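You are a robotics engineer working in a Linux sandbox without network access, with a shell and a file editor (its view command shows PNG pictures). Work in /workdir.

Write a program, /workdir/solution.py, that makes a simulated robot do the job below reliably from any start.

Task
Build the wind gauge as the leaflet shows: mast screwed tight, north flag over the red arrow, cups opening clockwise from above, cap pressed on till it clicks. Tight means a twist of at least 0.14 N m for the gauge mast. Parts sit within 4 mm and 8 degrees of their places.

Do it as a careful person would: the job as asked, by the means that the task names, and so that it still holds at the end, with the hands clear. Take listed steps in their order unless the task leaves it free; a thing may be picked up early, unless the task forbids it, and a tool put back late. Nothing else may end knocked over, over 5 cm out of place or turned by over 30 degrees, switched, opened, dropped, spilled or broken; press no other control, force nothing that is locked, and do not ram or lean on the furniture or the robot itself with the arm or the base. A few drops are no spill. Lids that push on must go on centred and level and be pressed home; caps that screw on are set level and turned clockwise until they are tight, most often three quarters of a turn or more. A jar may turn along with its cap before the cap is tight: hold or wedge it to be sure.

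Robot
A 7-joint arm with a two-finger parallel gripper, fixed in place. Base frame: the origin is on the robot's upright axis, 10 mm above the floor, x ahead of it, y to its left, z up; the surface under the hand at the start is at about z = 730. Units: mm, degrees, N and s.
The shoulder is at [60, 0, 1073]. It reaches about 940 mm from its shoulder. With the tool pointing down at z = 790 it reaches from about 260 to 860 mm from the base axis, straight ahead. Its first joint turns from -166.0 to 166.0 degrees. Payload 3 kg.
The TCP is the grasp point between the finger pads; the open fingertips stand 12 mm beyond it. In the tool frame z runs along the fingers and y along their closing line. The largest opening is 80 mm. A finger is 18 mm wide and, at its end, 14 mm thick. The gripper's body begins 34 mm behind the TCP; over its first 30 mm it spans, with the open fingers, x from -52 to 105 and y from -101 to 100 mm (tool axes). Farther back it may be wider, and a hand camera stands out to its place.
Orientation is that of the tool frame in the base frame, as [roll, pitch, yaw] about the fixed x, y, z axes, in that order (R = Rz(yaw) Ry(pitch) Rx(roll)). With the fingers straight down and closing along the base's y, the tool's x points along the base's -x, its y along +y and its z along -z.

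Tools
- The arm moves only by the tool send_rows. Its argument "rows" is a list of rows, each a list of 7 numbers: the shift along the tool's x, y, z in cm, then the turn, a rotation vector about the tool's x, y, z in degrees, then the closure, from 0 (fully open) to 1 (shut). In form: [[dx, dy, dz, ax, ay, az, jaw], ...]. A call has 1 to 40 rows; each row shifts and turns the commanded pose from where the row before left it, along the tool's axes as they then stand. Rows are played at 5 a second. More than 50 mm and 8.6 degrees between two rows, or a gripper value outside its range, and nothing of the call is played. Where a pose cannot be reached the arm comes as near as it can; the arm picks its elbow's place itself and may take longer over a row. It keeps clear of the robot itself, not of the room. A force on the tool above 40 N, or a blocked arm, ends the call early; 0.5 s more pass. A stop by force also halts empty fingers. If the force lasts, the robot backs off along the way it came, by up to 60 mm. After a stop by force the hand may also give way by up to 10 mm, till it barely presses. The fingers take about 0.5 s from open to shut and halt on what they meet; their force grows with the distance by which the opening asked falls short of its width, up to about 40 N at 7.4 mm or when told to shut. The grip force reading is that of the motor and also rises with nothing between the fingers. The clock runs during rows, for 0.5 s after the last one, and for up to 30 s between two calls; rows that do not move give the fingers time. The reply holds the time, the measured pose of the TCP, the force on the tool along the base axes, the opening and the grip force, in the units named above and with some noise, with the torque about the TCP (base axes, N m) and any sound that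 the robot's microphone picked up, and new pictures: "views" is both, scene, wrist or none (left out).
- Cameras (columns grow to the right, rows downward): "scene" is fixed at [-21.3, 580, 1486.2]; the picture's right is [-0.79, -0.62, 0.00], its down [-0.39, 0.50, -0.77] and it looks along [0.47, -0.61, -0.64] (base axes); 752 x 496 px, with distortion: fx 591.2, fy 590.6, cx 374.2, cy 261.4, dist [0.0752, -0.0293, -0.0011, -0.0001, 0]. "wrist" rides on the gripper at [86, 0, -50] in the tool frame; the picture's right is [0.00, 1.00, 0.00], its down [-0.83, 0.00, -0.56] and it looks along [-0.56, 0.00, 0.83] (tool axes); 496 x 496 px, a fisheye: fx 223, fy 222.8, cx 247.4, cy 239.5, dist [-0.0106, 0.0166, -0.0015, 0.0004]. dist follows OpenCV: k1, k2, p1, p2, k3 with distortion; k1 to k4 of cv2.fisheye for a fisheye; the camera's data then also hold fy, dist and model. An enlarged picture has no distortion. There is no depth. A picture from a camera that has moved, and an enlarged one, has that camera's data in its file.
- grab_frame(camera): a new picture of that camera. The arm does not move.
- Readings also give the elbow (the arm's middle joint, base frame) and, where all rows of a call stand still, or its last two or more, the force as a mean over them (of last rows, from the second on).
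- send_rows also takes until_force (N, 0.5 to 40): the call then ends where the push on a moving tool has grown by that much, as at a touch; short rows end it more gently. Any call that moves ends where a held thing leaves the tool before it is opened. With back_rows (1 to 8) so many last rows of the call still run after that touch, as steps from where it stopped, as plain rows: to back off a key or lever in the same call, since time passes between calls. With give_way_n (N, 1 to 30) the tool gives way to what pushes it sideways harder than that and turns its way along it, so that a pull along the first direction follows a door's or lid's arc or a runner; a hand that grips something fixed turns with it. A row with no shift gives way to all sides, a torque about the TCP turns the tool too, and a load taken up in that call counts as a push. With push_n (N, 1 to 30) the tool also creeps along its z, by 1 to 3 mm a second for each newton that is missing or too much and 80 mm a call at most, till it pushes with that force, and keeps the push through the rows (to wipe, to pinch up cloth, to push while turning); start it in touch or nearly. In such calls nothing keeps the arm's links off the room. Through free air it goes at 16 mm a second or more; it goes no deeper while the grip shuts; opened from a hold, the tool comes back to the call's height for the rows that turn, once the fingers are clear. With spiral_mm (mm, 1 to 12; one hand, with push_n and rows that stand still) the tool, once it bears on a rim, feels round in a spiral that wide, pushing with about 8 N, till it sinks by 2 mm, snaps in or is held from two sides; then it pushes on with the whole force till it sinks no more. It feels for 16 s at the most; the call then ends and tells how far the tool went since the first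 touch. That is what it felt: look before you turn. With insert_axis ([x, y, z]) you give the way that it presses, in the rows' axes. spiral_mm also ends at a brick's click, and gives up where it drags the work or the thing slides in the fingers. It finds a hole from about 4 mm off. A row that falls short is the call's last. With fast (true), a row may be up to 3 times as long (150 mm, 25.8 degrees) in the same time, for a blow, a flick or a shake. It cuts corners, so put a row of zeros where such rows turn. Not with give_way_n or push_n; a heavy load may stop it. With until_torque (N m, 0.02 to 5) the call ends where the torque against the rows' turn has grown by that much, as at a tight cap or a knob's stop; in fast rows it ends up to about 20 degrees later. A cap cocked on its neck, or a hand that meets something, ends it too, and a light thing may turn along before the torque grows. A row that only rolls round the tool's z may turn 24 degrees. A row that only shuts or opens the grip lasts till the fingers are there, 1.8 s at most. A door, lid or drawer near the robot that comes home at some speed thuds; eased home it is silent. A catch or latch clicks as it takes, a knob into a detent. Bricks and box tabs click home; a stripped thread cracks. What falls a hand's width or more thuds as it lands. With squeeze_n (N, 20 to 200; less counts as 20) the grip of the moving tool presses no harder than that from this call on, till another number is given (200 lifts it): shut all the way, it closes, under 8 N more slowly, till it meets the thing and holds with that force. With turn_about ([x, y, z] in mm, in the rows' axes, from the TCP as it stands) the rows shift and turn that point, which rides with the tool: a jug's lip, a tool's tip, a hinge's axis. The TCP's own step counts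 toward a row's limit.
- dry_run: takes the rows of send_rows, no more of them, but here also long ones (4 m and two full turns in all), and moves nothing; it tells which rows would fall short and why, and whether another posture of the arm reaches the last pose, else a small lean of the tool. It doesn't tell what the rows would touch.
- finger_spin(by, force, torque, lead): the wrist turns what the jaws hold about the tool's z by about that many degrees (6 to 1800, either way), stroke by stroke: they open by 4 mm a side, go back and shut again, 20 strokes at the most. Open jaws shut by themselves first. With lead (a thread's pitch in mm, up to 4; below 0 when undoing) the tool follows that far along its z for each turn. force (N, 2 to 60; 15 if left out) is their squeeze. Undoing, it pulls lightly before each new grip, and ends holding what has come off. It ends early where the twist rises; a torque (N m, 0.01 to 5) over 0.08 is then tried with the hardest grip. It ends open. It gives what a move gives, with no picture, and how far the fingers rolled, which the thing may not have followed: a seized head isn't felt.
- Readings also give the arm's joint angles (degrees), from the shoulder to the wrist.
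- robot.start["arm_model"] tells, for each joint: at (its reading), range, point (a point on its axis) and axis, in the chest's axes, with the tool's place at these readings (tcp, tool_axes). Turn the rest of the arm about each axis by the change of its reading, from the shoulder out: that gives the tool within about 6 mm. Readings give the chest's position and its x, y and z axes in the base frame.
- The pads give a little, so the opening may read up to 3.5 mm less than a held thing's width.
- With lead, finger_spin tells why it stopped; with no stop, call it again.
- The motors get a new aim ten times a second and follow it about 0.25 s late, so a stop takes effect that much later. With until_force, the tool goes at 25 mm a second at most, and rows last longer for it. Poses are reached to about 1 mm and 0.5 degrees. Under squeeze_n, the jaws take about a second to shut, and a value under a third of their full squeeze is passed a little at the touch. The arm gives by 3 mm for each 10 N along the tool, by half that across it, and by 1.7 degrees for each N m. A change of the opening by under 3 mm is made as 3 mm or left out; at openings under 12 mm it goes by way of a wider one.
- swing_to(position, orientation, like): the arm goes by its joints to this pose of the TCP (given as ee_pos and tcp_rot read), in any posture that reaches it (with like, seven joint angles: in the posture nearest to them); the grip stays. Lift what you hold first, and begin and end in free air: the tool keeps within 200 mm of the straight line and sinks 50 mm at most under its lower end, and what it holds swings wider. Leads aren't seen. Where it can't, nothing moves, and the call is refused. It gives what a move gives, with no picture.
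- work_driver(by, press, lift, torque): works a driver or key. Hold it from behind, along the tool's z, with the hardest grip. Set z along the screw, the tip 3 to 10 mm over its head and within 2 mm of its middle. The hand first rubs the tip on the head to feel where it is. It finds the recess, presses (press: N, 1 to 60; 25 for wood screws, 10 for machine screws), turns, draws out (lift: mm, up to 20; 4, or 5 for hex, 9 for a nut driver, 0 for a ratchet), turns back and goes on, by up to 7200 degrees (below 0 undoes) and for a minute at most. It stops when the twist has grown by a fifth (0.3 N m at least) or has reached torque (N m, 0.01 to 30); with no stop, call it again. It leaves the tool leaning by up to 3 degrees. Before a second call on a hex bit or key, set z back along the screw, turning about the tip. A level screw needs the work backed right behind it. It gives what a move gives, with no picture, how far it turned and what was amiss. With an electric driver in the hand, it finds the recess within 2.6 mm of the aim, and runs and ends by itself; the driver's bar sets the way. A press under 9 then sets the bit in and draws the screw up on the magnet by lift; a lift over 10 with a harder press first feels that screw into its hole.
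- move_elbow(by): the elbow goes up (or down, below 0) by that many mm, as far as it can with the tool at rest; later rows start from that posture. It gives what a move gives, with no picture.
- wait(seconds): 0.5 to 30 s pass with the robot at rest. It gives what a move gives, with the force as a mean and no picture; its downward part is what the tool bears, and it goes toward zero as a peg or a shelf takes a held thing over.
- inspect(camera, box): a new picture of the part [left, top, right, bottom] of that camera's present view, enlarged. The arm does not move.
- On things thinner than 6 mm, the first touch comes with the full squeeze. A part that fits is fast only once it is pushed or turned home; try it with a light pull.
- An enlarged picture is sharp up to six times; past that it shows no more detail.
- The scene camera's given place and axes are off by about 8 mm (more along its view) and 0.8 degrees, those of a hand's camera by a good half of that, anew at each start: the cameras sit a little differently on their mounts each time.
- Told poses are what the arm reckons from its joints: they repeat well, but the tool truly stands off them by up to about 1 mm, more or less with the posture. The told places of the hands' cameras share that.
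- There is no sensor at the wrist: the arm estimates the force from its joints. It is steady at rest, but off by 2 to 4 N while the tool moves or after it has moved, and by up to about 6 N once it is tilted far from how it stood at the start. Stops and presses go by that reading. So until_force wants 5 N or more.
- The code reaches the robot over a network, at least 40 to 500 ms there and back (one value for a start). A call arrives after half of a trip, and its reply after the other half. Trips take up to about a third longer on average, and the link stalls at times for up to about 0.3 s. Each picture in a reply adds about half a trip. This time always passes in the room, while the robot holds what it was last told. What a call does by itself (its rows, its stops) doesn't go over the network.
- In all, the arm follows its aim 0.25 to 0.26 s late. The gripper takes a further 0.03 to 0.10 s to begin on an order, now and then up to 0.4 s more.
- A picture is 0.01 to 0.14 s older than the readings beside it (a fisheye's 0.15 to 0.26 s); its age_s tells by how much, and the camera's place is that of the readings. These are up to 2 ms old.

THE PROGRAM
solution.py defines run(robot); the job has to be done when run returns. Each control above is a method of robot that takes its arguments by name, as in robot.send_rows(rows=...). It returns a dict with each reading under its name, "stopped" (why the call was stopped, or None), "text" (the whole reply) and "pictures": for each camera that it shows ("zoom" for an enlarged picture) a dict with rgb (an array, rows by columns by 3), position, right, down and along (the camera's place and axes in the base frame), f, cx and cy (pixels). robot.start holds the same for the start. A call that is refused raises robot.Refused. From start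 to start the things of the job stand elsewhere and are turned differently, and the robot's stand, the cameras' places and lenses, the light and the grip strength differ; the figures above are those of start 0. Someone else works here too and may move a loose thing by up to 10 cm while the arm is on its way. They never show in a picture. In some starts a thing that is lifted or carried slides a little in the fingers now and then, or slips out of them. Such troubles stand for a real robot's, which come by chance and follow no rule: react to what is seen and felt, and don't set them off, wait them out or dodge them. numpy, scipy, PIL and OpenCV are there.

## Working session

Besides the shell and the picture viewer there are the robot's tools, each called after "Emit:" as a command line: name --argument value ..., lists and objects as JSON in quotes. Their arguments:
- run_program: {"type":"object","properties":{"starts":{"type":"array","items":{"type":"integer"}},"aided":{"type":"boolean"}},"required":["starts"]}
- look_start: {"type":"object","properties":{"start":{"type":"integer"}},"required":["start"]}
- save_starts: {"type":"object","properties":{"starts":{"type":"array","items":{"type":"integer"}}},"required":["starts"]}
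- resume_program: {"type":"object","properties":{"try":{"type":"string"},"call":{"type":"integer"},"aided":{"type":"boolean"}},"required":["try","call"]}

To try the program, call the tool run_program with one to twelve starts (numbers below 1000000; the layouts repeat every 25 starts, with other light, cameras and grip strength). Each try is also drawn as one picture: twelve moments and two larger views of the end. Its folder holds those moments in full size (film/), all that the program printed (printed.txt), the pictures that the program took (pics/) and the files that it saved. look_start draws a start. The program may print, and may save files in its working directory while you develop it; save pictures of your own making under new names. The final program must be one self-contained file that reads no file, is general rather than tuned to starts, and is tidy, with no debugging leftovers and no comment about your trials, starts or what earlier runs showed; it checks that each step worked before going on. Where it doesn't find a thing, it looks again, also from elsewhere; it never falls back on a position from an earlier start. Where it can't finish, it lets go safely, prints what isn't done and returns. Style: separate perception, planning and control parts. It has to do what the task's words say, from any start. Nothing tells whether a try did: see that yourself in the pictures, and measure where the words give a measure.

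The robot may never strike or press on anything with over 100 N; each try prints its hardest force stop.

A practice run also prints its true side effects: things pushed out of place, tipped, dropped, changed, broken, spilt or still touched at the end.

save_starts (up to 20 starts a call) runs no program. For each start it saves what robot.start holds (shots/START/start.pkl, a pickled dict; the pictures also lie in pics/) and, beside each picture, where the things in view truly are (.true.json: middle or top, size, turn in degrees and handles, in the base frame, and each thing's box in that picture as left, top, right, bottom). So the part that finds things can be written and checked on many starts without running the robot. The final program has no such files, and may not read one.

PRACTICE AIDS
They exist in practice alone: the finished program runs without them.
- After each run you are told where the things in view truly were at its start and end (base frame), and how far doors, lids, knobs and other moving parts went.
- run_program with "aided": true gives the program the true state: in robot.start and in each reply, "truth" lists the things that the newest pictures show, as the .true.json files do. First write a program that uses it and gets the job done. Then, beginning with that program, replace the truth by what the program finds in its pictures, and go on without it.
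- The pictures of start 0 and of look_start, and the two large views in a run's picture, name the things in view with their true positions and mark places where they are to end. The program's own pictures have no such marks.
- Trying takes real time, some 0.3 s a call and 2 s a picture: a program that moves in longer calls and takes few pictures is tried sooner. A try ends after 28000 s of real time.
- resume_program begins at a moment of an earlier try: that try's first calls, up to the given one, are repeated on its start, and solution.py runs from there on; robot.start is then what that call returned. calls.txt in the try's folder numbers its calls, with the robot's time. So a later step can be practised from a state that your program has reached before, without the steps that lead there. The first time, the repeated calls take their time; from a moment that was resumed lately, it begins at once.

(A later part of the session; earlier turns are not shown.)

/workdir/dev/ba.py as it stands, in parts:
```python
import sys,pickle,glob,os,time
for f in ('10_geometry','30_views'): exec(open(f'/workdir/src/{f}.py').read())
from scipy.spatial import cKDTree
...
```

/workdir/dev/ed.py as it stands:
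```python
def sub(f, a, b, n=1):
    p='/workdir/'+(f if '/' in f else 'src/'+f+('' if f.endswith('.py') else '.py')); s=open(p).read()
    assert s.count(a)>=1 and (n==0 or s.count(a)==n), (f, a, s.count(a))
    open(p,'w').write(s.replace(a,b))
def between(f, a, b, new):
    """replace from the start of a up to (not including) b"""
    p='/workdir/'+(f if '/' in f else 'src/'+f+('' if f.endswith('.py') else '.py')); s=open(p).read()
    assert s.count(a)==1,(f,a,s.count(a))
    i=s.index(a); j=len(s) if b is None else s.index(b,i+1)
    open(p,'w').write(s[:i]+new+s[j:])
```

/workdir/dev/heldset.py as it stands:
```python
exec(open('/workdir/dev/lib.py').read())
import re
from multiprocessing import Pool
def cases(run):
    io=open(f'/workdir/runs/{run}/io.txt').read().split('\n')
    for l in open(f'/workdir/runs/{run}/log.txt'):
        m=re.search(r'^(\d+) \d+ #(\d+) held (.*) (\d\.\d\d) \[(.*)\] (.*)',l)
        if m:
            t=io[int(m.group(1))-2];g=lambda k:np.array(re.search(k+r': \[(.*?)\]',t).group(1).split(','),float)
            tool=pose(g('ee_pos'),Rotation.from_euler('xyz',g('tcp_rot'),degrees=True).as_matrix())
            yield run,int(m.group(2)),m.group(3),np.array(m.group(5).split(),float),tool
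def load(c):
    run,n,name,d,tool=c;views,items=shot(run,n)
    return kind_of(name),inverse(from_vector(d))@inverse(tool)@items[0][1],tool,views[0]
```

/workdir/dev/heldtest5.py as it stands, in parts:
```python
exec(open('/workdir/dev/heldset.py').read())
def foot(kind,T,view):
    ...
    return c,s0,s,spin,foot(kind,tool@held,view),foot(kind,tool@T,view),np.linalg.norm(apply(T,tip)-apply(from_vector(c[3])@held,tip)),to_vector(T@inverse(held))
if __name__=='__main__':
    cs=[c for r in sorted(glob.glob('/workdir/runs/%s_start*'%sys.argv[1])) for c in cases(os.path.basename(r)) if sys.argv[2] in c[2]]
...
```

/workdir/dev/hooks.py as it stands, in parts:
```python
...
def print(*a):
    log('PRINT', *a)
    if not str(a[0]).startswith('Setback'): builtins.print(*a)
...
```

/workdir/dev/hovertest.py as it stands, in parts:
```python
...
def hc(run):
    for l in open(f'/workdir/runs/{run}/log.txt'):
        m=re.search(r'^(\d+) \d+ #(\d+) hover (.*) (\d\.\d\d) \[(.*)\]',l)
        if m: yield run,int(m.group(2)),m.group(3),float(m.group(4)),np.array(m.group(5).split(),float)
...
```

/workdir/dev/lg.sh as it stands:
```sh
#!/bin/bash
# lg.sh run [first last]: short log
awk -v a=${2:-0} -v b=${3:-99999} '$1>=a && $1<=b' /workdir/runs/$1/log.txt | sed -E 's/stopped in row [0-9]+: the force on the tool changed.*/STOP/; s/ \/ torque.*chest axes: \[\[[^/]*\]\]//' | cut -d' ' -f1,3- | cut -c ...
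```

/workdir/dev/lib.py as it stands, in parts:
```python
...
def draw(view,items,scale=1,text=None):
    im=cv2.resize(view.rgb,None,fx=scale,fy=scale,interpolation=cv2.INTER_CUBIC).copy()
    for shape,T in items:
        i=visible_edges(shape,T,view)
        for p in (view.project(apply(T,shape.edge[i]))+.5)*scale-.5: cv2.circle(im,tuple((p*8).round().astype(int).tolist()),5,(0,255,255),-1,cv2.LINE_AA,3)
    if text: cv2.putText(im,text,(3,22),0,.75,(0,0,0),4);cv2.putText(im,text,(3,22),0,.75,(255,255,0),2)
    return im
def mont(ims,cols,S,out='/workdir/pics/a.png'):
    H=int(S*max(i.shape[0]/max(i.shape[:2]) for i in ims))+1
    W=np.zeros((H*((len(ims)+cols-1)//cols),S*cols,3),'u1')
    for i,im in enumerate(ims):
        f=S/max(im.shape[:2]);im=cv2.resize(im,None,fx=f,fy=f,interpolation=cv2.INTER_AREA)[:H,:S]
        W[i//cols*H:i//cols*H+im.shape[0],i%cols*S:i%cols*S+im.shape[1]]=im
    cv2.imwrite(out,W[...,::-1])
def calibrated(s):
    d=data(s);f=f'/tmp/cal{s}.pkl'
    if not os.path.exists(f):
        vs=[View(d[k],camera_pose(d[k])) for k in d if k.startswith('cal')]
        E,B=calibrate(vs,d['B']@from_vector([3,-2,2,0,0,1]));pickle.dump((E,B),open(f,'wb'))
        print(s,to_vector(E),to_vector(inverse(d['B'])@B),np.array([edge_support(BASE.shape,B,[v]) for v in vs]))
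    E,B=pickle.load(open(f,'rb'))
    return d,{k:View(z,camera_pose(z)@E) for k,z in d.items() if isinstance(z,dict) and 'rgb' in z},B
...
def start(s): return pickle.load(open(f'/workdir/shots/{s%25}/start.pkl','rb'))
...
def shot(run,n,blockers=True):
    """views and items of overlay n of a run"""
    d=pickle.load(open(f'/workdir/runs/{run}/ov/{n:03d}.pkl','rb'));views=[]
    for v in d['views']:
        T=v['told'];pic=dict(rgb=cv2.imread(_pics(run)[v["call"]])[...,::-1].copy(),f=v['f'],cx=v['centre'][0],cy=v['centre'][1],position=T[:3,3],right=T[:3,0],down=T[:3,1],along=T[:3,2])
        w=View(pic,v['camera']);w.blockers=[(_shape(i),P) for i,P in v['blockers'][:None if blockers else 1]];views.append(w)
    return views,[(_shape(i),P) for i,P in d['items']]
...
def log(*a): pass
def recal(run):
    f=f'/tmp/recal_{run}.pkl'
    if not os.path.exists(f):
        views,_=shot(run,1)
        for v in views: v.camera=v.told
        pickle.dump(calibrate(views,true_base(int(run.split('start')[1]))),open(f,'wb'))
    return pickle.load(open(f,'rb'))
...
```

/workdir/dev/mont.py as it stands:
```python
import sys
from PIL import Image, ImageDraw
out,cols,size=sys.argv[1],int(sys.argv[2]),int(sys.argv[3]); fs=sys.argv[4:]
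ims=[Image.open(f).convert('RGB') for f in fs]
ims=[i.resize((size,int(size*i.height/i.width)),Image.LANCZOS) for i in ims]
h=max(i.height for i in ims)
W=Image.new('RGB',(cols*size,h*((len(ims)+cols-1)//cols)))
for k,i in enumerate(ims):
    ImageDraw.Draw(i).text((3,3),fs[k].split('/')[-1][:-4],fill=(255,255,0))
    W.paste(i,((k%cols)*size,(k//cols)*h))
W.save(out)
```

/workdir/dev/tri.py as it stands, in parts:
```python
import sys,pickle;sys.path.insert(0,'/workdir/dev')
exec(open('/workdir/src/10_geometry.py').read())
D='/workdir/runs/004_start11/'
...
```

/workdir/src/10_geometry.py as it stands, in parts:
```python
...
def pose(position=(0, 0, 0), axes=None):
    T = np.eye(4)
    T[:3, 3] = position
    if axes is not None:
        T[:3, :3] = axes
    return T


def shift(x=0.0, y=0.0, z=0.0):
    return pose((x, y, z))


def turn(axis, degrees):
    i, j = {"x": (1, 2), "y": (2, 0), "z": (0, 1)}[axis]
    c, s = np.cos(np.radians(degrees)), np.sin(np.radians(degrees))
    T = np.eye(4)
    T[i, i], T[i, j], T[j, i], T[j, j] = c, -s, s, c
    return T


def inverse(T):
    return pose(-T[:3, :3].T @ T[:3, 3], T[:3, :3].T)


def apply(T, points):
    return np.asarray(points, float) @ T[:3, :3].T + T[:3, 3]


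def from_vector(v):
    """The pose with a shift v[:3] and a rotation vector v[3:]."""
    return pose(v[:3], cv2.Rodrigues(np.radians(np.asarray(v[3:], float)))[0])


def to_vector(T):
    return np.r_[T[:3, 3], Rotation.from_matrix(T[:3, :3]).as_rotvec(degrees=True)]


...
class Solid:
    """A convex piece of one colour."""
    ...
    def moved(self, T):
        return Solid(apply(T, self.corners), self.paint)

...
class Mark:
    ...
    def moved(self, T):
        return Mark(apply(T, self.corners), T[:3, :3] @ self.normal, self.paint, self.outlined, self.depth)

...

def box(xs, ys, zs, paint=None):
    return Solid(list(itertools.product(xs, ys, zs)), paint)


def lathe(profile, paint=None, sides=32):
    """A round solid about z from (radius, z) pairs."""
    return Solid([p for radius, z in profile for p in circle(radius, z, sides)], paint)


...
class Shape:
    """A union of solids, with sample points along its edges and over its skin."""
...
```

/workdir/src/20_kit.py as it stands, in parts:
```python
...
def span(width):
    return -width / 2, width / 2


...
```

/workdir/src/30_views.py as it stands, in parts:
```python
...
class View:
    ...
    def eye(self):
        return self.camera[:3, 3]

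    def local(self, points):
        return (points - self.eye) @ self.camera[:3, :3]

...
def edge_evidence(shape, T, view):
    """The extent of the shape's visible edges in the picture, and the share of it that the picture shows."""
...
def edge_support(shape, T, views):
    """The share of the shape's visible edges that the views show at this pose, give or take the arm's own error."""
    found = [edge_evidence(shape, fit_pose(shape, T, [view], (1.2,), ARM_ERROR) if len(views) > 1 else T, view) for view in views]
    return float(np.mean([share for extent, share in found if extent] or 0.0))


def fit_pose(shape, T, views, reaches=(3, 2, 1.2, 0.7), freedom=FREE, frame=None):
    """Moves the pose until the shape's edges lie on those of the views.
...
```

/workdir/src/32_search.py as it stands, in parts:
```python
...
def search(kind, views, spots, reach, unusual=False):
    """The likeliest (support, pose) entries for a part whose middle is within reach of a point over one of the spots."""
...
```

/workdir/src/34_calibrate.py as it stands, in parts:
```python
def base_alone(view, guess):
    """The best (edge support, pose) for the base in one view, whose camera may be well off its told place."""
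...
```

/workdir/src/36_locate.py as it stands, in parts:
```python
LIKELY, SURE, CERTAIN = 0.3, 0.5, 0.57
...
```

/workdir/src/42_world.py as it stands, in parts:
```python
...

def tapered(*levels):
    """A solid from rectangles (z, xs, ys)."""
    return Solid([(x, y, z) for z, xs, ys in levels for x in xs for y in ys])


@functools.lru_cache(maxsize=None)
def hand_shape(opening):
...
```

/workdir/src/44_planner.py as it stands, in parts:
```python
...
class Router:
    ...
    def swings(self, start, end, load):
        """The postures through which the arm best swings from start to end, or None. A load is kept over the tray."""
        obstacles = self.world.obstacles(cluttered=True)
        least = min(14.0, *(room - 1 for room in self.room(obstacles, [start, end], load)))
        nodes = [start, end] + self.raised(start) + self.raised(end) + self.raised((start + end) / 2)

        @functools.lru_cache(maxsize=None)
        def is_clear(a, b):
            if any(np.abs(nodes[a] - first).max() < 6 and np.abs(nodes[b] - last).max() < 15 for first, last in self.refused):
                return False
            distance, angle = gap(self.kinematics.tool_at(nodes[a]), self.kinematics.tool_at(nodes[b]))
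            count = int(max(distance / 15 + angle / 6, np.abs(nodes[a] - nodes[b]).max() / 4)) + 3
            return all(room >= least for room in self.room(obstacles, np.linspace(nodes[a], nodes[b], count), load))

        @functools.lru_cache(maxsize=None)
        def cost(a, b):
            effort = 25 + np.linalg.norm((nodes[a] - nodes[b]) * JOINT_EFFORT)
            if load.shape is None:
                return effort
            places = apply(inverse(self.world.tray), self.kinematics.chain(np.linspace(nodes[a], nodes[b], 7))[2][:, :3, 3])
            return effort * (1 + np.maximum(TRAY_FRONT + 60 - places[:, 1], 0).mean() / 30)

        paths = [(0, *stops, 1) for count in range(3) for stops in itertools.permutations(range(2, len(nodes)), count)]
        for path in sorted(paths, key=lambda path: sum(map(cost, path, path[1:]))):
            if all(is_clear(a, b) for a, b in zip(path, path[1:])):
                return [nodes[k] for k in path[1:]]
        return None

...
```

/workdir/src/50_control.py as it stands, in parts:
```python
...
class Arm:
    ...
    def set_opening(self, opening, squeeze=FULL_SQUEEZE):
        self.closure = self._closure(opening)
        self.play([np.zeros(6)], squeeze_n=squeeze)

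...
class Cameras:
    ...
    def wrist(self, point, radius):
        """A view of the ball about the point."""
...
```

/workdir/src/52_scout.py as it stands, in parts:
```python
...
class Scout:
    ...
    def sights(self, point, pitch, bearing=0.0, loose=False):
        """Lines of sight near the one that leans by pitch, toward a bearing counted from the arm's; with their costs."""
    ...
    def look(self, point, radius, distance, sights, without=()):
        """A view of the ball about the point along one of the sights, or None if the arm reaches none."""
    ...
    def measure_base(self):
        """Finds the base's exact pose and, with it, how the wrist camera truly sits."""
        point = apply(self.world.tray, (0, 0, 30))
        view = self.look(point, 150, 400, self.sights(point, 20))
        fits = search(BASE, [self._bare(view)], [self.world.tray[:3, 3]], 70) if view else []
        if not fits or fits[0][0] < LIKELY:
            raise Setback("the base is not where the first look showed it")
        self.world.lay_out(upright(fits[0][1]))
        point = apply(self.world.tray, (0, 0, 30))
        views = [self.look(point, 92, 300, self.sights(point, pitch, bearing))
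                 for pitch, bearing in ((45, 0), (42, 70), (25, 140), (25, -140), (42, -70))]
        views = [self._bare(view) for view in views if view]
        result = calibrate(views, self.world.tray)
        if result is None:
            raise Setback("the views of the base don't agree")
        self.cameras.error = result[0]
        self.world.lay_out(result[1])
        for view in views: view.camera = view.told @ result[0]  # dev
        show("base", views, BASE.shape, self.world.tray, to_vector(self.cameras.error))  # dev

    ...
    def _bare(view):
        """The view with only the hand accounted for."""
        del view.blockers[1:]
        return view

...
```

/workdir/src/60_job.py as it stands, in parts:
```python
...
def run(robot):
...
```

View /workdir/pics/a.png

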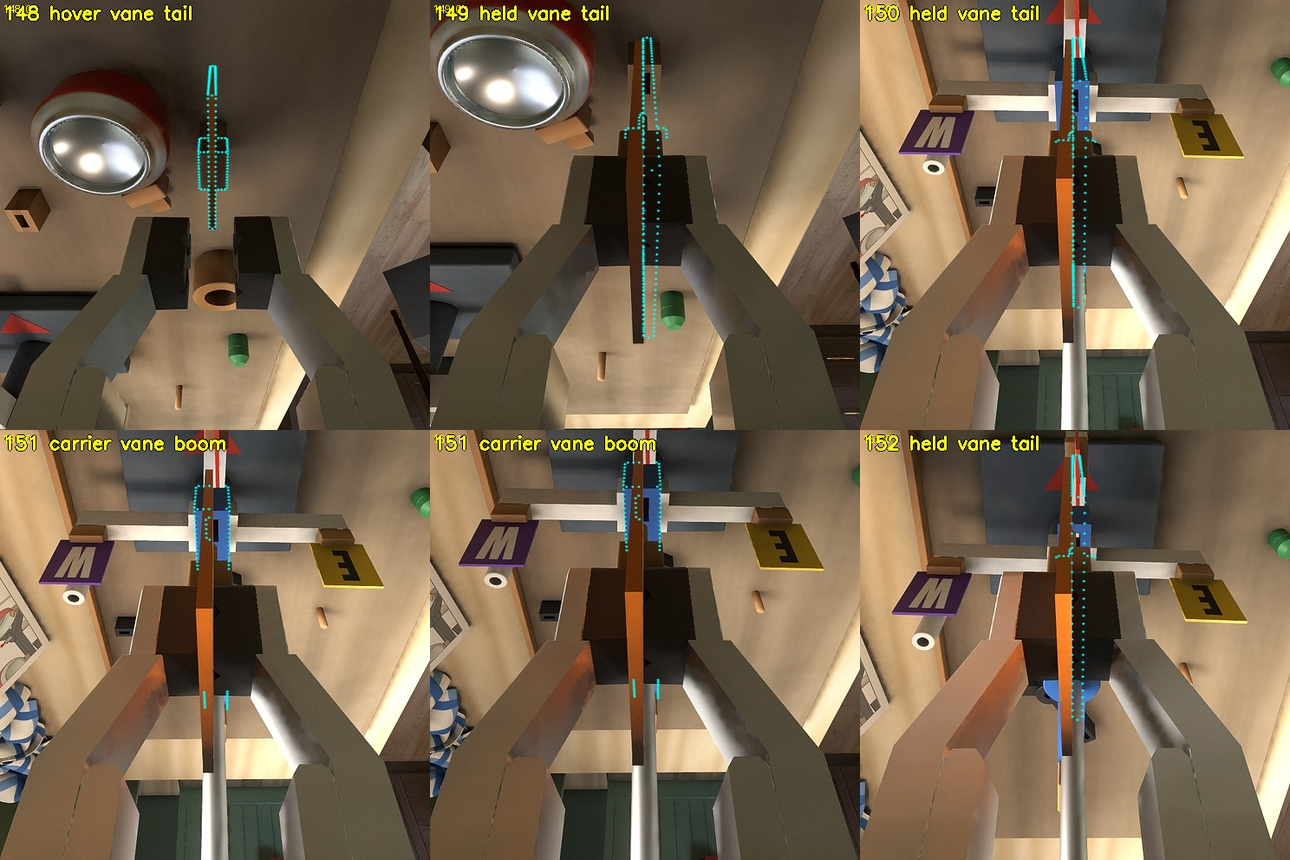

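```bash
cd /workdir && cat src/34_calibrate.py; for d in runs/02[56]_start*; do echo -n "$(basename $d) $(grep -m1 '#1 base' $d/log.txt | cut -d' ' -f5-) "; awk '/ shut /{f=1} /held /&&f{f=0; match($0,/\[[^]]*\]/); split(substr($0,RSTART+1,RLENGTH-2),a," "); if(a[1]^2+a[3]^2<4){n++;x+=a[1];y+=a[2];z+=a[3]}} END{printf "held mean %.2f %.2f %.2f\n",x/n,y/n,z/n}' $d/log.txt; done
cat > /tmp/v.py <<'EOF'
exec(open('/workdir/dev/lib.py').read())
ims=[]
for r,n in (('026_start38',148),('026_start34',289),('026_start46',6)):
    v,_=shot(r,n);ims.append(draw(v[0],[],1))
for s in (0,3,7):
    ims.append(cv2.resize(start(s)['pictures']['wrist']['rgb'][190:400,110:390],None,fx=2,fy=2,interpolation=cv2.INTER_CUBIC))
mont(ims,3,480)
EOF
python3 /tmp/v.py
```

```text
def base_alone(view, guess):
    """The best (edge support, pose) for the base in one view, whose camera may be well off its told place."""
    template, sight = Template(BASE.shape), unit(view.eye - guess[:3, 3])
    poses = [template.slid(shift(*sight * nearer) @ guess @ turn("z", yaw), view, 45)[1]
             for nearer in range(-30, 31, 10) for yaw in (-3, 0, 3)]
    poses = [fit_pose(BASE.shape, T, [view], (6, 4, 2.5, 1.5, 1), (12, 12, 12, 1, 1, 3)) for T in poses]
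    return max(((edge_support(BASE.shape, T, [view]), T) for T in poses), key=lambda fit: fit[0])


def calibrate(views, base):
    """From views of the base: the error of the wrist camera's told mount and the base's pose. None if they disagree."""
    scatter = np.array([0.5, 0.5, 1.5, 0.3, 0.3, 0.12])
    plate = shift(z=15)

    def unpack(x):
        return from_vector(x[:6]), base @ from_vector(np.r_[x[6:9], 0, 0, x[9]])

    def misses(x):
        error, T = unpack(x)
        pairs = [(inverse(told @ error) @ T @ plate, seen) for told, seen in sightings]
        return np.array([np.r_[(A - B)[:3, 3], to_vector(A @ inverse(B))[3:]] for A, B in pairs]) / scatter

    fits = [base_alone(view, base) for view in views]
    sightings = [(view.told, inverse(view.camera) @ T @ plate) for view, (score, T) in zip(views, fits) if score > 0.45]
    while len(sightings) >= 3:
        x = least_squares(lambda x: np.r_[misses(x).ravel(), x[:3] / 6, x[3:6] / 0.4], np.zeros(10), loss="soft_l1").x
        worst = np.abs(misses(x)).max(axis=1)
        log("calibrate", np.array([fit[0] * 100 for fit in fits]), worst)  # dev
        if worst.max() < 6:
            return unpack(x)
        del sightings[worst.argmax()]
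    return None
025_start25 [-0.1 -1.5 5.2 -0.5 -0.1 -0.2] held mean 0.09 -0.08 -0.05
025_start26 [1.7 1.8 -1.2 0 -0.2 0.2] held mean -0.04 -0.30 -0.10
025_start27 [-0.8 2.2 8.7 -0 -0 0.1] held mean -0.11 0.16 0.12
025_start28 [0.2 -1.3 -4.1 0.2 -0.1 0.1] held mean 0.02 -0.01 0.08
025_start32 [4.8 -0.2 -1.7 0.3 -0.1 -0.4] held mean -0.03 -0.26 -0.03
025_start33 [1.1 -2 -5.4 0.2 -0.1 0.1] held mean 0.02 -0.05 0.04
025_start36 [3.2 -2.5 -0.4 -0.1 -0.4 -0.1] held mean -0.01 -0.49 -0.18
025_start38 [-0.1 4.6 11.6 -0.1 0.2 0.1] held mean -0.12 -0.53 -0.31
025_start39 [-3.7 3.4 -6.8 -0.3 -0.2 -0.1] held mean -0.08 -0.21 -0.10
025_start42 [-1.1 -2 1.8 0.2 0 0.1] held mean -0.03 0.30 -0.02
025_start45 [-4.6 0.5 1.9 -0.2 0 0.3] held mean -0.19 0.26 0.21
025_start48 [1.3 -0.2 -4.2 -0.3 0.7 -0.2] held mean -0.16 0.25 -0.10
026_start25 [-0.3 -1.7 5.4 -0.4 -0.1 -0.2] held mean 0.03 -0.18 -0.21
026_start29 [3 2 -9.2 0.1 0.1 0.2] held mean -0.02 0.35 -0.06
026_start30 [0.7 0.9 4.9 -0 -0 -0.1] held mean -0.05 0.07 -0.20
026_start31 [1.2 3.5 -3.9 -0.2 -0.1 0.1] held mean -0.10 0.01 0.07
026_start33 [1.3 -1.8 -5.8 0.2 -0.1 0.1] held mean -0.01 0.05 0.00
026_start34 [-0.4 -3.9 -7.3 -0.1 -0.3 0.3] held mean -0.17 -0.56 0.18
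026_start35 [-1.7 4.7 3.3 -0.1 -0.2 0.1] held mean 0.00 -0.32 -0.20
026_start38 [0.1 4.7 11.7 -0.1 0.2 0.1] held mean -0.04 -0.44 -0.22
026_start39 [-3.7 3.1 -6.7 -0.3 -0.2 -0] held mean -0.12 -0.23 -0.23
026_start42 [-1.3 -1.9 1.7 0.2 0 0.2] held mean -0.13 0.15 -0.08
026_start46 [1.2 1.7 -2.1 -0.1 -0.1 0.2] held mean -0.05 0.34 0.28
026_start49 [2.9 4.5 -0.9 -0 0.2 -0.1] held mean -0.07 0.15 -0.17
```

View /workdir/pics/a.png

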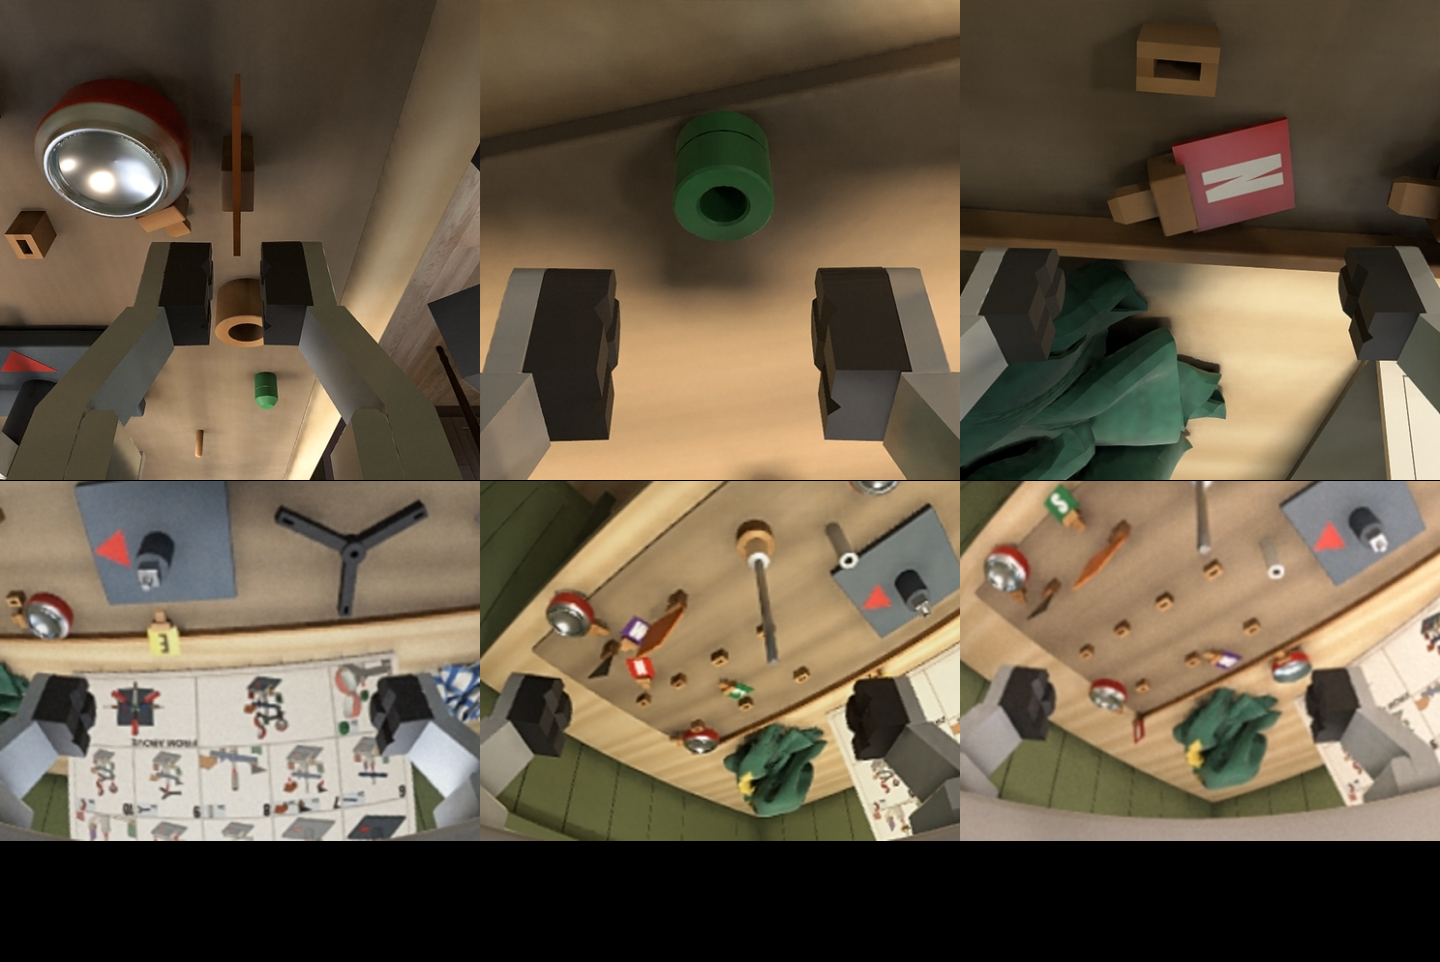

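```bash
cd /workdir && cat > dev/padtest.py <<'EOF'
exec(open('/workdir/dev/heldset.py').read())
def hovers(run):
    io=open(f'/workdir/runs/{run}/io.txt').read().split('\n')
    for l in open(f'/workdir/runs/{run}/log.txt'):
        m=re.search(r'^(\d+) \d+ #(\d+) hover',l)
        if m:
            t=io[int(m.group(1))-2];g=lambda k:np.array(re.search(k+r': \[(.*?)\]',t).group(1).split(','),float)
            tool=pose(g('ee_pos'),Rotation.from_euler('xyz',g('tcp_rot'),degrees=True).as_matrix())
            v=shot(run,int(m.group(2)))[0][0];v.blockers=[];v.camera=inverse(tool)@v.camera;v.told=inverse(tool)@v.told
            yield v,float(re.search(r'opening: ([\d.]+)',t).group(1))
def pads(o,a=0,t=8,w=17.5,z0=-6,z1=12):
    p=box(span(w),(o/2+a,o/2+t),(z0,z1));return Shape([p,p.moved(turn('z',180))],spacing=1.5)
def fit(sh,v):
    c=[fit_pose(sh,shift(x,y,0),[v],(2,1.2,.7,.5),(2,2,2,.01,.01,.01),np.eye(4)) for x in (-1.5,0,1.5) for y in (-1.5,0,1.5)]
    return max(((edge_support(sh,T,[v]),T) for T in c),key=lambda f:f[0])
if __name__=='__main__':
    V=[x for r in ('026_start38','026_start34','026_start46','026_start30') for x in list(hovers(r))[::6]]
    p=dict(a=0,t=8,w=17.5,z0=-6)
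    for rnd in range(2):
      for k,vals in (('t',(7,7.5,8,8.5,9,9.5)),('w',(16.5,17,17.5,18,18.5)),('z0',(-7,-6.5,-6,-5.5,-5,-4.5)),('a',(-.5,0,.5,1))):
        sc=[np.mean([fit(pads(o,**dict(p,**{k:x})),v)[0] for v,o in V]) for x in vals];p[k]=vals[np.argmax(sc)];print(k,np.array(sc),p)
    ims=[]
    for v,o in V[:12]:
        sh=pads(o,**p);s,T=fit(sh,v);ims.append(draw(v,[(sh,T)],1,'%.2f %s'%(s,T[:3,3].round(1))))
    mont(ims,4,350)
EOF
python3 dev/padtest.py
```

```text
t [0.42 0.44 0.51 0.52 0.52 0.56] {'a': 0, 't': 9.5, 'w': 17.5, 'z0': -6}
w [0.52 0.55 0.56 0.54 0.5 ] {'a': 0, 't': 9.5, 'w': 17.5, 'z0': -6}
z0 [0.52 0.54 0.56 0.58 0.54 0.53] {'a': 0, 't': 9.5, 'w': 17.5, 'z0': -5.5}
a [0.44 0.58 0.49 0.46] {'a': 0, 't': 9.5, 'w': 17.5, 'z0': -5.5}
t [0.44 0.46 0.53 0.54 0.53 0.58] {'a': 0, 't': 9.5, 'w': 17.5, 'z0': -5.5}
w [0.52 0.56 0.58 0.56 0.52] {'a': 0, 't': 9.5, 'w': 17.5, 'z0': -5.5}
z0 [0.52 0.54 0.56 0.58 0.54 0.53] {'a': 0, 't': 9.5, 'w': 17.5, 'z0': -5.5}
a [0.44 0.58 0.49 0.46] {'a': 0, 't': 9.5, 'w': 17.5, 'z0': -5.5}
```

View /workdir/pics/a.png

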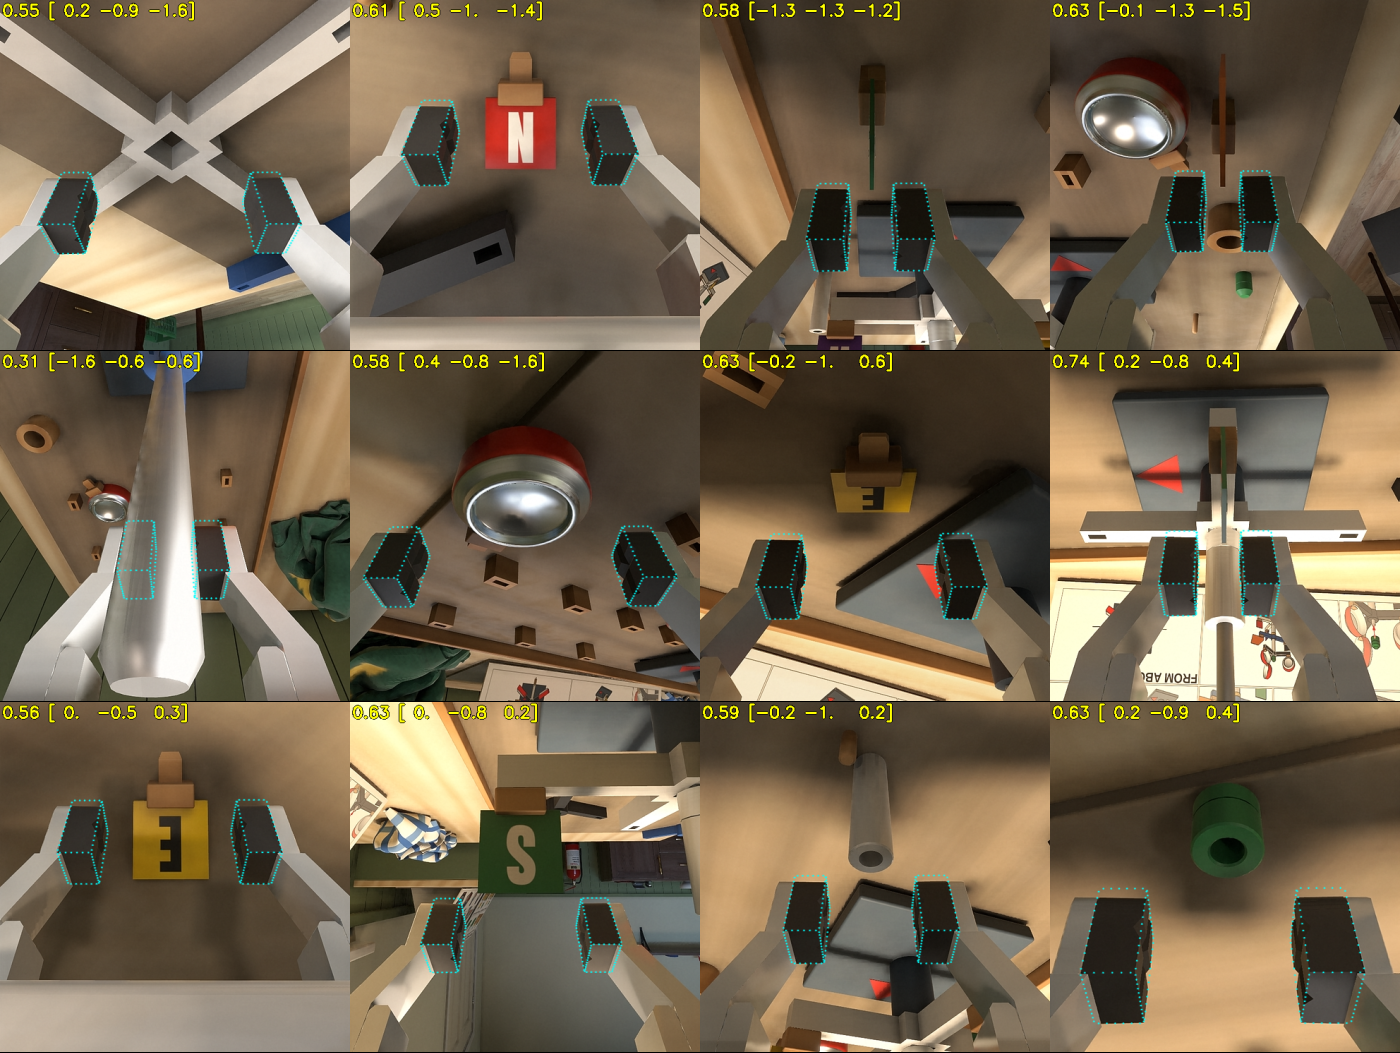

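```bash
cd /workdir && python3 - <<'EOF'
s=open('dev/padtest.py').read()
s=s[:s.index('def pads(')]+'''def pads(o,a=0,t=9.6,t1=8,w=17.5,z0=-5.5,z1=9.5):
    p=tapered((z0,span(w),(o/2+a,o/2+t)),(z1,span(w),(o/2+a,o/2+t1)));return Shape([p,p.moved(turn('z',180))],spacing=1.5)
def fit(sh,v):
    c=[fit_pose(sh,shift(x,y,0),[v],(2,1.2,.7,.5),(2,2,2,.01,.01,.01),np.eye(4)) for x in (-1.5,0,1.5) for y in (-1.5,0,1.5)]
    return max(((edge_support(sh,T,[v]),T) for T in c),key=lambda f:f[0])
if __name__=='__main__':
    V=[x for r in ('026_start38','026_start34','026_start46','026_start30') for x in list(hovers(r))[::6]]
    p=dict(a=0,t=9.6,t1=8,w=17.5,z0=-5.5,z1=9.5)
    for step in (.5,.2,.1):
      for k in ('z1','t1','t','w','z0','a'):
        vals=(p[k]+step*np.arange(-2,3)).round(2)
        sc=[np.mean([fit(pads(o,**dict(p,**{k:x})),v)[0] for v,o in V]) for x in vals];p[k]=float(vals[np.argmax(sc)])
      print(max(sc),p)
    M=[]
    for r in sorted(glob.glob('/workdir/runs/02[56]_start*')):
        F=[(fit(pads(o,**p),v),o) for v,o in hovers(os.path.basename(r))];A=np.array([f[1][:3,3] for f,o in F if f[0]>.5]);B=np.array([f[1][:3,3] for f,o in F if f[0]>.5 and o>50])
        print(r[-11:],np.median(A,0),A.std(0),np.median(B,0),B.std(0),np.percentile([f[0] for f,o in F if o>50],(0,50)));M.append(np.median(B,0))
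    print(np.mean(M,0),np.std(M,0))
'''
open('dev/padtest.py','w').write(s)
EOF
python3 dev/padtest.py
```

```text
0.6048696665864894 {'a': 0.0, 't': 8.6, 't1': 9.0, 'w': 17.5, 'z0': -5.5, 'z1': 10.0}
0.6610411781246788 {'a': 0.0, 't': 8.4, 't1': 9.4, 'w': 17.7, 'z0': -5.3, 'z1': 9.8}
0.676099032734257 {'a': -0.1, 't': 8.3, 't1': 9.6, 'w': 17.7, 'z0': -5.3, 'z1': 9.8}
025_start25 [ 0.17 -0.11 -0.84] [0.27 0.15 0.26] [ 0.11 -0.14 -1.05] [0.06 0.12 0.38] [0.63 0.65]
025_start26 [ 0.26 -0.39  0.  ] [0.31 0.21 0.2 ] [ 0.61 -0.36 -0.11] [0.21 0.15 0.18] [0.62 0.66]
025_start27 [-0.1   0.27  0.41] [0.3  0.16 0.18] [0.04 0.18 0.32] [0.16 0.12 0.12] [0.58 0.62]
025_start28 [0.24 0.02 0.36] [0.24 0.16 0.23] [ 0.46 -0.07  0.17] [0.26 0.14 0.15] [0.62 0.67]
025_start32 [ 1.06 -0.42 -0.54] [0.25 0.13 0.18] [ 1.26 -0.41 -0.66] [0.11 0.12 0.11] [0.56 0.66]
025_start33 [ 0.52 -0.01  0.46] [0.3  0.17 0.25] [ 0.71 -0.16  0.38] [0.16 0.13 0.13] [0.63 0.66]
025_start36 [-0.07 -0.76  0.3 ] [0.18 0.13 0.17] [ 0.16 -0.73  0.31] [0.14 0.1  0.17] [0.53 0.63]
025_start38 [ 0.18 -1.08 -2.05] [0.38 0.14 0.26] [ 0.29 -0.93 -2.18] [0.19 0.19 0.12] [0.57 0.63]
025_start39 [-0.25 -0.33 -0.43] [0.24 0.16 0.19] [ 0.03 -0.28 -0.49] [0.27 0.12 0.1 ] [0.62 0.64]
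025_start42 [0.02 0.45 0.36] [0.21 0.15 0.16] [0.14 0.11 0.19] [0. 0. 0.] [0.63 0.63]
025_start45 [-0.39  0.36  0.71] [0.31 0.18 0.23] [-0.28  0.37  0.59] [0.24 0.16 0.07] [0.61 0.64]
025_start48 [-0.1   0.36 -0.32] [0.33 0.15 0.22] [ 0.18  0.31 -0.44] [0.15 0.08 0.14] [0.59 0.65]
026_start25 [ 0.32 -0.32 -0.68] [0.3  0.16 0.26] [ 0.31 -0.25 -0.74] [0.24 0.12 0.13] [0.58 0.65]
026_start29 [0.29 0.41 0.29] [0.39 0.11 0.18] [0.86 0.43 0.04] [0.22 0.08 0.15] [0.57 0.66]
026_start30 [ 0.21  0.07 -0.55] [0.32 0.14 0.22] [ 0.33  0.07 -0.66] [0.26 0.14 0.11] [0.58 0.63]
026_start31 [-0.53  0.01  0.53] [0.34 0.15 0.25] [-0.28 -0.03  0.49] [0.24 0.09 0.29] [0.64 0.64]
026_start33 [ 0.62  0.02 -0.03] [0.39 0.15 0.18] [ 0.74 -0.07 -0.14] [0.16 0.17 0.18] [0.56 0.66]
026_start34 [ 0.02 -0.81  0.15] [0.25 0.17 0.21] [ 0.15 -0.78  0.15] [0.18 0.2  0.1 ] [0.66 0.69]
026_start35 [ 0.02 -0.4   0.08] [0.25 0.18 0.23] [ 0.25 -0.4  -0.09] [0.2  0.21 0.22] [0.62 0.66]
026_start38 [ 0.1  -1.02 -2.02] [0.42 0.17 0.21] [ 0.5  -0.82 -2.07] [0.17 0.09 0.12] [0.63 0.66]
026_start39 [-0.04 -0.36 -0.3 ] [0.27 0.17 0.21] [ 0.06 -0.38 -0.47] [0.17 0.22 0.14] [0.62 0.63]
026_start42 [-0.09  0.23  0.28] [0.27 0.14 0.16] [0.14 0.25 0.22] [0.18 0.13 0.1 ] [0.6  0.66]
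026_start46 [ 0.24  0.5  -0.98] [0.35 0.14 0.18] [ 0.3   0.51 -0.93] [0.17 0.1  0.14] [0.58 0.64]
026_start49 [-0.31  0.2  -0.76] [0.24 0.13 0.22] [ 0.07  0.06 -0.88] [0.14 0.19 0.17] [0.54 0.64]
[ 0.3  -0.15 -0.34] [0.34 0.4  0.71]
```

```bash
cd /workdir && cat > /tmp/e.py <<'EOF'
exec(open('/workdir/dev/ed.py').read())
between('42_world','def tapered(','@functools.lru_cache(maxsize=None)\ndef hand_shape','')
s=open('/workdir/src/10_geometry.py').read()
print(s[s.index('def box('):s.index('def box(')+900])
sub('10_geometry','def lathe(','''def tapered(*levels):
    """A solid from rectangles (z, xs, ys)."""
    return Solid([(x, y, z) for z, xs, ys in levels for x in xs for y in ys])


def lathe(''')
between('34_calibrate','def calibrate(',None,'''def pads_alone(view, tool, opening):
    """The best (edge support, place of the TCP in the camera's frame) for the finger pads in one view."""
    half = opening / 2
    pad = tapered((-5.6, span(17.7), (half - 0.1, half + 8.3)), (9.5, span(17.7), (half - 0.1, half + 9.6)))
    pads = Shape([pad, pad.moved(turn("z", 180))], spacing=1.5)
    poses = [fit_pose(pads, tool @ shift(*offset), [view], (2, 1.2, 0.7, 0.5), (2, 2, 2, 0.01, 0.01, 0.01), tool)
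             for offset in itertools.product((-1.5, 0, 1.5), repeat=3)]
    return max(((edge_support(pads, T, [view]), view.local(T[:3, 3])) for T in poses), key=lambda fit: fit[0])


def calibrate(views, base, pad_views):
    """The error of the wrist camera's told mount and the base's pose; None if the views disagree.

    The views of the base fix the camera for far things, and each (view, tool, opening) of the pads for near ones.
    """
    scatter = np.array([0.5, 0.5, 1.5, 0.3, 0.3, 0.12])
    plate = shift(z=15)

    def unpack(x):
        return from_vector(x[:6]), base @ from_vector(np.r_[x[6:9], 0, 0, x[9]])

    def misses(x):
        error, T = unpack(x)
        pairs = [(inverse(told @ error) @ T @ plate, seen) for told, seen in sightings]
        return np.array([np.r_[(A - B)[:3, 3], to_vector(A @ inverse(B))[3:]] for A, B in pairs]) / scatter

    def solve(pads=()):
        def residuals(x):
            near = [(apply(unpack(x)[0], seen) - told) / 0.35 for told, seen in pads]
            return np.r_[misses(x).ravel(), np.ravel(near), x[:3] / 6, x[3:6] / 0.4]

        return least_squares(residuals, np.zeros(10), loss="soft_l1").x

    def pad_sightings(error):
        for view, tool, opening in pad_views:
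            view.camera = view.told @ error
            score, seen = pads_alone(view, tool, opening)
            log("pads", score, seen - view.local(tool[:3, 3]))  # dev
            if score > SURE:
                yield apply(inverse(view.told), tool[:3, 3]), seen

    fits = [base_alone(view, base) for view in views]
    sightings = [(view.told, inverse(view.camera) @ T @ plate) for view, (score, T) in zip(views, fits) if score > 0.45]
    while len(sightings) >= 3:
        x = solve()
        worst = np.abs(misses(x)).max(axis=1)
        log("calibrate", np.array([fit[0] * 100 for fit in fits]), worst)  # dev
        if worst.max() < 6:
            return unpack(solve(list(pad_sightings(unpack(x)[0]))))
        del sightings[worst.argmax()]
    return None
''')
between('52_scout','        views = [self.look(point, 92, 300','        if result is None','''        self.arm.set_opening(44)
        views, pad_views = [], []
        for pitch, bearing in ((45, 0), (42, 70), (25, 140), (25, -140), (42, -70)):
            view = self.look(point, 92, 300, self.sights(point, pitch, bearing))
            if view:
                views.append(self._bare(view))
                pad_views.append((self.cameras.wrist(self.arm.tool[:3, 3], 45), self.arm.tool, self.arm.opening))
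        result = calibrate(views, self.world.tray, pad_views)
''')
EOF
python3 /tmp/e.py; sed -i "s/calibrate(vs,d\['B'\]@from_vector(\[3,-2,2,0,0,1\]))/calibrate(vs,d['B']@from_vector([3,-2,2,0,0,1]),[])/; s/calibrate(views,true_base(int(run.split('start')\[1\])))/calibrate(views,true_base(int(run.split('start')[1])),[])/" dev/lib.py
cat > dev/padtest2.py <<'EOF'
src=open('/workdir/dev/padtest.py').read();exec(src[:src.index("if __name__")])
def one(run):
    views,items=shot(run,1);E0=inverse(views[0].told)@views[0].camera
    for v in views: v.camera=v.told
    H=[(v,np.eye(4),o) for v,o in hovers(run) if 30<o<60][:5]
    E,B=calibrate(views,items[0][1],H)
    out=[]
    for e in (E0,E):
        sc=[];hv=[]
        for l in open(f'/workdir/runs/{run}/log.txt'):
            m=re.search(r'^(\d+) \d+ #(\d+) (examine|measure)',l)
            if m and int(m.group(2))%2:
                vs,it=shot(run,int(m.group(2)))
                if len(vs)<2 or not it: continue
                for v in vs: v.camera=v.told@e
                sh,T=it[0];T=fit_pose(sh,T,vs,(2,1.2,.7),(3,3,3,2,2,2));sc.append(np.mean([edge_evidence(sh,T,v)[1] for v in vs]))
        out.append(np.mean(sc))
    print(run[-2:],to_vector(inverse(E0)@E),to_vector(inverse(items[0][1])@B)[:3],np.array(out)*100,flush=True)
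Pool(2).map(one,['026_start%d'%s for s in (25,29,31,34,38,46,49,35)]+['025_start32','025_start36'],1)
EOF
python3 dev/padtest2.py
```

```text
def box(xs, ys, zs, paint=None):
    return Solid(list(itertools.product(xs, ys, zs)), paint)


def lathe(profile, paint=None, sides=32):
    """A round solid about z from (radius, z) pairs."""
    return Solid([p for radius, z in profile for p in circle(radius, z, sides)], paint)


def sheet(outline, thickness, paint=None):
    """A plate in the x-z plane."""
    return Solid([(x, y, z) for x, z in outline for y in (-thickness / 2, thickness / 2)], paint)


class Shape:
    """A union of solids, with sample points along its edges and over its skin."""

    def __init__(self, solids, marks=(), spacing=None):
        self.solids, self.marks = list(solids), list(marks)
        self.corners = np.concatenate([s.corners for s in self.solids])
        self.low, self.high = self.corners.min(axis=0), self.corners.max(axis=0)
        self.middle = (self.low + self.high) / 2
        self.radius = 
29 [-0.47  0.82 -0.03  0.09  0.05  0.02] [-0.1   0.24  0.36] [80.36 78.01]
25 [ 0.27  0.2   0.34  0.03 -0.04  0.01] [-0.06  0.01  0.02] [79.98 80.2 ]
31 [ 0.07  0.   -0.87 -0.03 -0.01  0.  ] [-0.02 -0.06  0.2 ] [83.98 84.35]
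34 [ 0.96  0.41 -0.29  0.03 -0.12 -0.  ] [-0.33 -0.12  0.16] [73.29 78.  ]
46 [-0.44 -0.28  0.69  0.02  0.02  0.01] [ 0.28  0.18 -0.48] [74.21 76.43]
38 [ 1.07 -0.46  1.76  0.04 -0.08 -0.05] [ 0.01 -0.86 -1.07] [63.55 65.09]
49 [-0.14 -0.48  0.47 -0.05  0.02 -0.01] [ 0.16 -0.01 -0.21] [79.62 79.5 ]
35 [ 0.38  0.2  -0.27  0.01 -0.04 -0.02] [-0.16 -0.08  0.19] [80.12 81.29]
32 [ 0.65  0.98  0.77  0.19 -0.13  0.04] [-0.15 -0.04 -0.16] [77.   77.61]
36 [ 0.75  0.4  -0.42  0.02 -0.09 -0.01] [-0.31 -0.15  0.23] [78.28 80.79]
```

```bash
cd /workdir && grep -E "measure (vane boom|three|gauge mast|vane pointer)" runs/026_start38/log.txt | awk '$1>1000 && $1<1910' | cut -d' ' -f1,3,5- | cut -c1-75 | tr '\n' ';'
```

```text
1038 #173 vane boom 0.81 [-0.6 -0.4 0 0.4 0.3 -1];1069 #177 vane boom 0.91 [-0.1 0.2 -0.1 -0.2 -0.2 -0.2];1107 #183 vane boom 0.90 [0.1 0.3 -0.3 -0.1 0.1 0];1169 #192 vane boom 0.69 [-0.2 0.2 -0.5 -0.1 0.4 0];1204 #199 vane boom 0.77 [0.2 -0.6 0.3 1.1 1.4 -0.2];1216 #201 vane boom 0.79 [0 -0.1 0.4 0.3 0 -0];1229 #203 vane boom 0.75 [-0.2 -0.1 0.1 -0.8 -0.4 0.1];1241 #205 vane boom 0.72 [0 0.3 -0.3 -0.2 -0.2 -0.2];1277 #212 vane boom 0.70 [-0.2 0.8 -0.1 -0.8 0.4 0.8];1295 #215 gauge mast 0.79 [-0.4 0.2 -0.2 -0 -0.1 0];1331 #220 gauge mast 0.85 [0.1 0.8 0.6 -0 0.1 -0];1349 #223 gauge mast 0.81 [0.2 0.3 -0.1 0.1 0 0];1452 #249 gauge mast 0.86 [-0.2 -0.1 0.3 -0 -0 0];1483 #254 gauge mast 0.77 [0.5 -0.7 -0.1 -0 0 -0];1489 #255 three-armed rotor 0.82 [0.1 0 0 -0.4 -0.5 -0.8];1501 #257 three-armed rotor 0.83 [-0 0.2 0.1 0.2 0.1 0];1536 #264 three-armed rotor 0.76 [-0.6 0.2 0.2 1.1 -1.2 -0.5];1554 #267 three-armed rotor 0.82 [-0.1 0.6 -0.1 0.7 0.4 0.2];1670 #293 three-armed rotor 0.65 [-1 -1.4 -0.2 0.2 -0.4 -0];1705 #300 three-armed rotor 0.84 [0.4 -0.6 0.3 0.2 3 1.4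];1723 #303 three-armed rotor 0.84 [-0.4 0.2 -0.3 0.3 0.4 -0];1767 #312 three-armed rotor 0.83 [-0.4 -0.3 -0.3 0.1 -2.2 1.1];1785 #315 gauge mast 0.84 [0.1 0.1 -0.2 -0 -0 0];1816 #320 gauge mast 0.70 [0.5 -0.4 -0.1 0.2 0.3 0];1835 #322 gauge mast 0.74 [-0.1 -0.2 -0 -0 -0.1 0];1886 #330 vane boom 0.75 [0.5 -0.7 0.5 0.3 0.2 -0.6];1898 #332 vane pointer 0.03 [-0.1 -0.8 -0.2 0.2 -0.1 0.1];1904 #333 vane pointer 0.10 [-0.2 -0.6 0.6 0.1 -0 -0.1];
```

```bash
cd /workdir && cd runs/026_start38/ov && python3 ../../../dev/mont.py /workdir/pics/a.png 4 350 192_0.jpg 212_0.jpg 223_0.jpg 249_0.jpg 255_0.jpg 264_0.jpg 312_0.jpg 330_0.jpg; cd /workdir; dev/lg.sh 026_start38 1356 1385;  dev/lg.sh 026_start38 1559 1590
```

```text
1358 shut 11.40 12.00 [0.3 0.9 1.2 0 -0 0.2]
1361 #225 held three-armed rotor 0.82 [1.1 -0.7 -1.4 -0.2 -0.1 -0.3] 11.40
1367 #226 held three-armed rotor 0.85 [0.1 -0.7 0 -0.1 0 0.1] 11.40
1367 #227 carrier gauge mast 0.00 [0 0 0 0 0 0]
1369 align [-0.1 0.3 3.3] 0.03 [0.2 0.5 0.9]
1370 enter [-0.4 -0.3 -0.8] [-0.2 0.8 1.8] STOP
1373 #228 held three-armed rotor 0.85 [0.1 0.3 0 0.1 0 0.1] 11.40
1373 #229 carrier gauge mast 0.00 [0 0 0 0 0 0]
1375 align [-0.3 -0.1 3.1] 0.13 [-1.1 -0.5 -0.4]
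1376 enter [0.1 0.8 0.6] [1 -0.2 0.4] STOP
1379 #230 held three-armed rotor 0.86 [0 0.2 0.1 -0.1 -0 -0] 11.40
1379 #231 carrier gauge mast 0.00 [0 0 0 0 0 0]
1381 align [0.3 -0.1 3.1] 0.33 [0.6 0.3 0.7]
1382 enter [-0.6 0.5 -0.6] [-0.1 0.3 1.6] STOP
1385 #232 held three-armed rotor 0.87 [-0.1 0 -0.2 -0 -0.1 -0] 11.40
1385 #233 carrier gauge mast 0.00 [0 0 0 0 0 0]
1559 #268 hover wind cup 0.67 [0.2 0 -0.6 -0 -0.1 0]
1562 shut 57.60 58.00 [0 -0.3 1.3 -0.1 -0.3 0.1]
1565 #269 held wind cup 0.63 [-0.4 -0.4 -0.5 -0.2 0.1 0] 57.60
1571 #270 held wind cup 0.70 [0 -0.4 -0.2 0.2 -1 0.2] 57.00
1572 #271 carrier three-armed rotor 0.74 [0.5 1.4 -0.1 -0.5 0.6 0]
1575 align [0.6 -0.3 3] 0.36 [2.2 0.2 1.5]
1576 enter [0.3 0.5 -5.1] [3.4 1.8 3.8] STOP
1579 #272 held wind cup 0.67 [0 -0.5 -0 0 0 0] 57.00
1580 #273 carrier three-armed rotor 0.74 [0.1 0.3 -0 -0.9 0.4 0]
1583 align [0.6 -0.1 3.3] 0.43 [3.5 1.1 0.9]
1584 enter [0.6 0.2 -4.9] [3.9 0.5 4.1] STOP
1587 #274 held wind cup 0.68 [-0.1 -0.1 -0.1 0.1 0 -0] 56.70
1588 #275 carrier three-armed rotor 0.76 [-0 0 -0 -0.5 0.1 0.1]
1590 align [-0.4 -0.3 2.6] 0.37 [3.3 1.9 -0.7]
```

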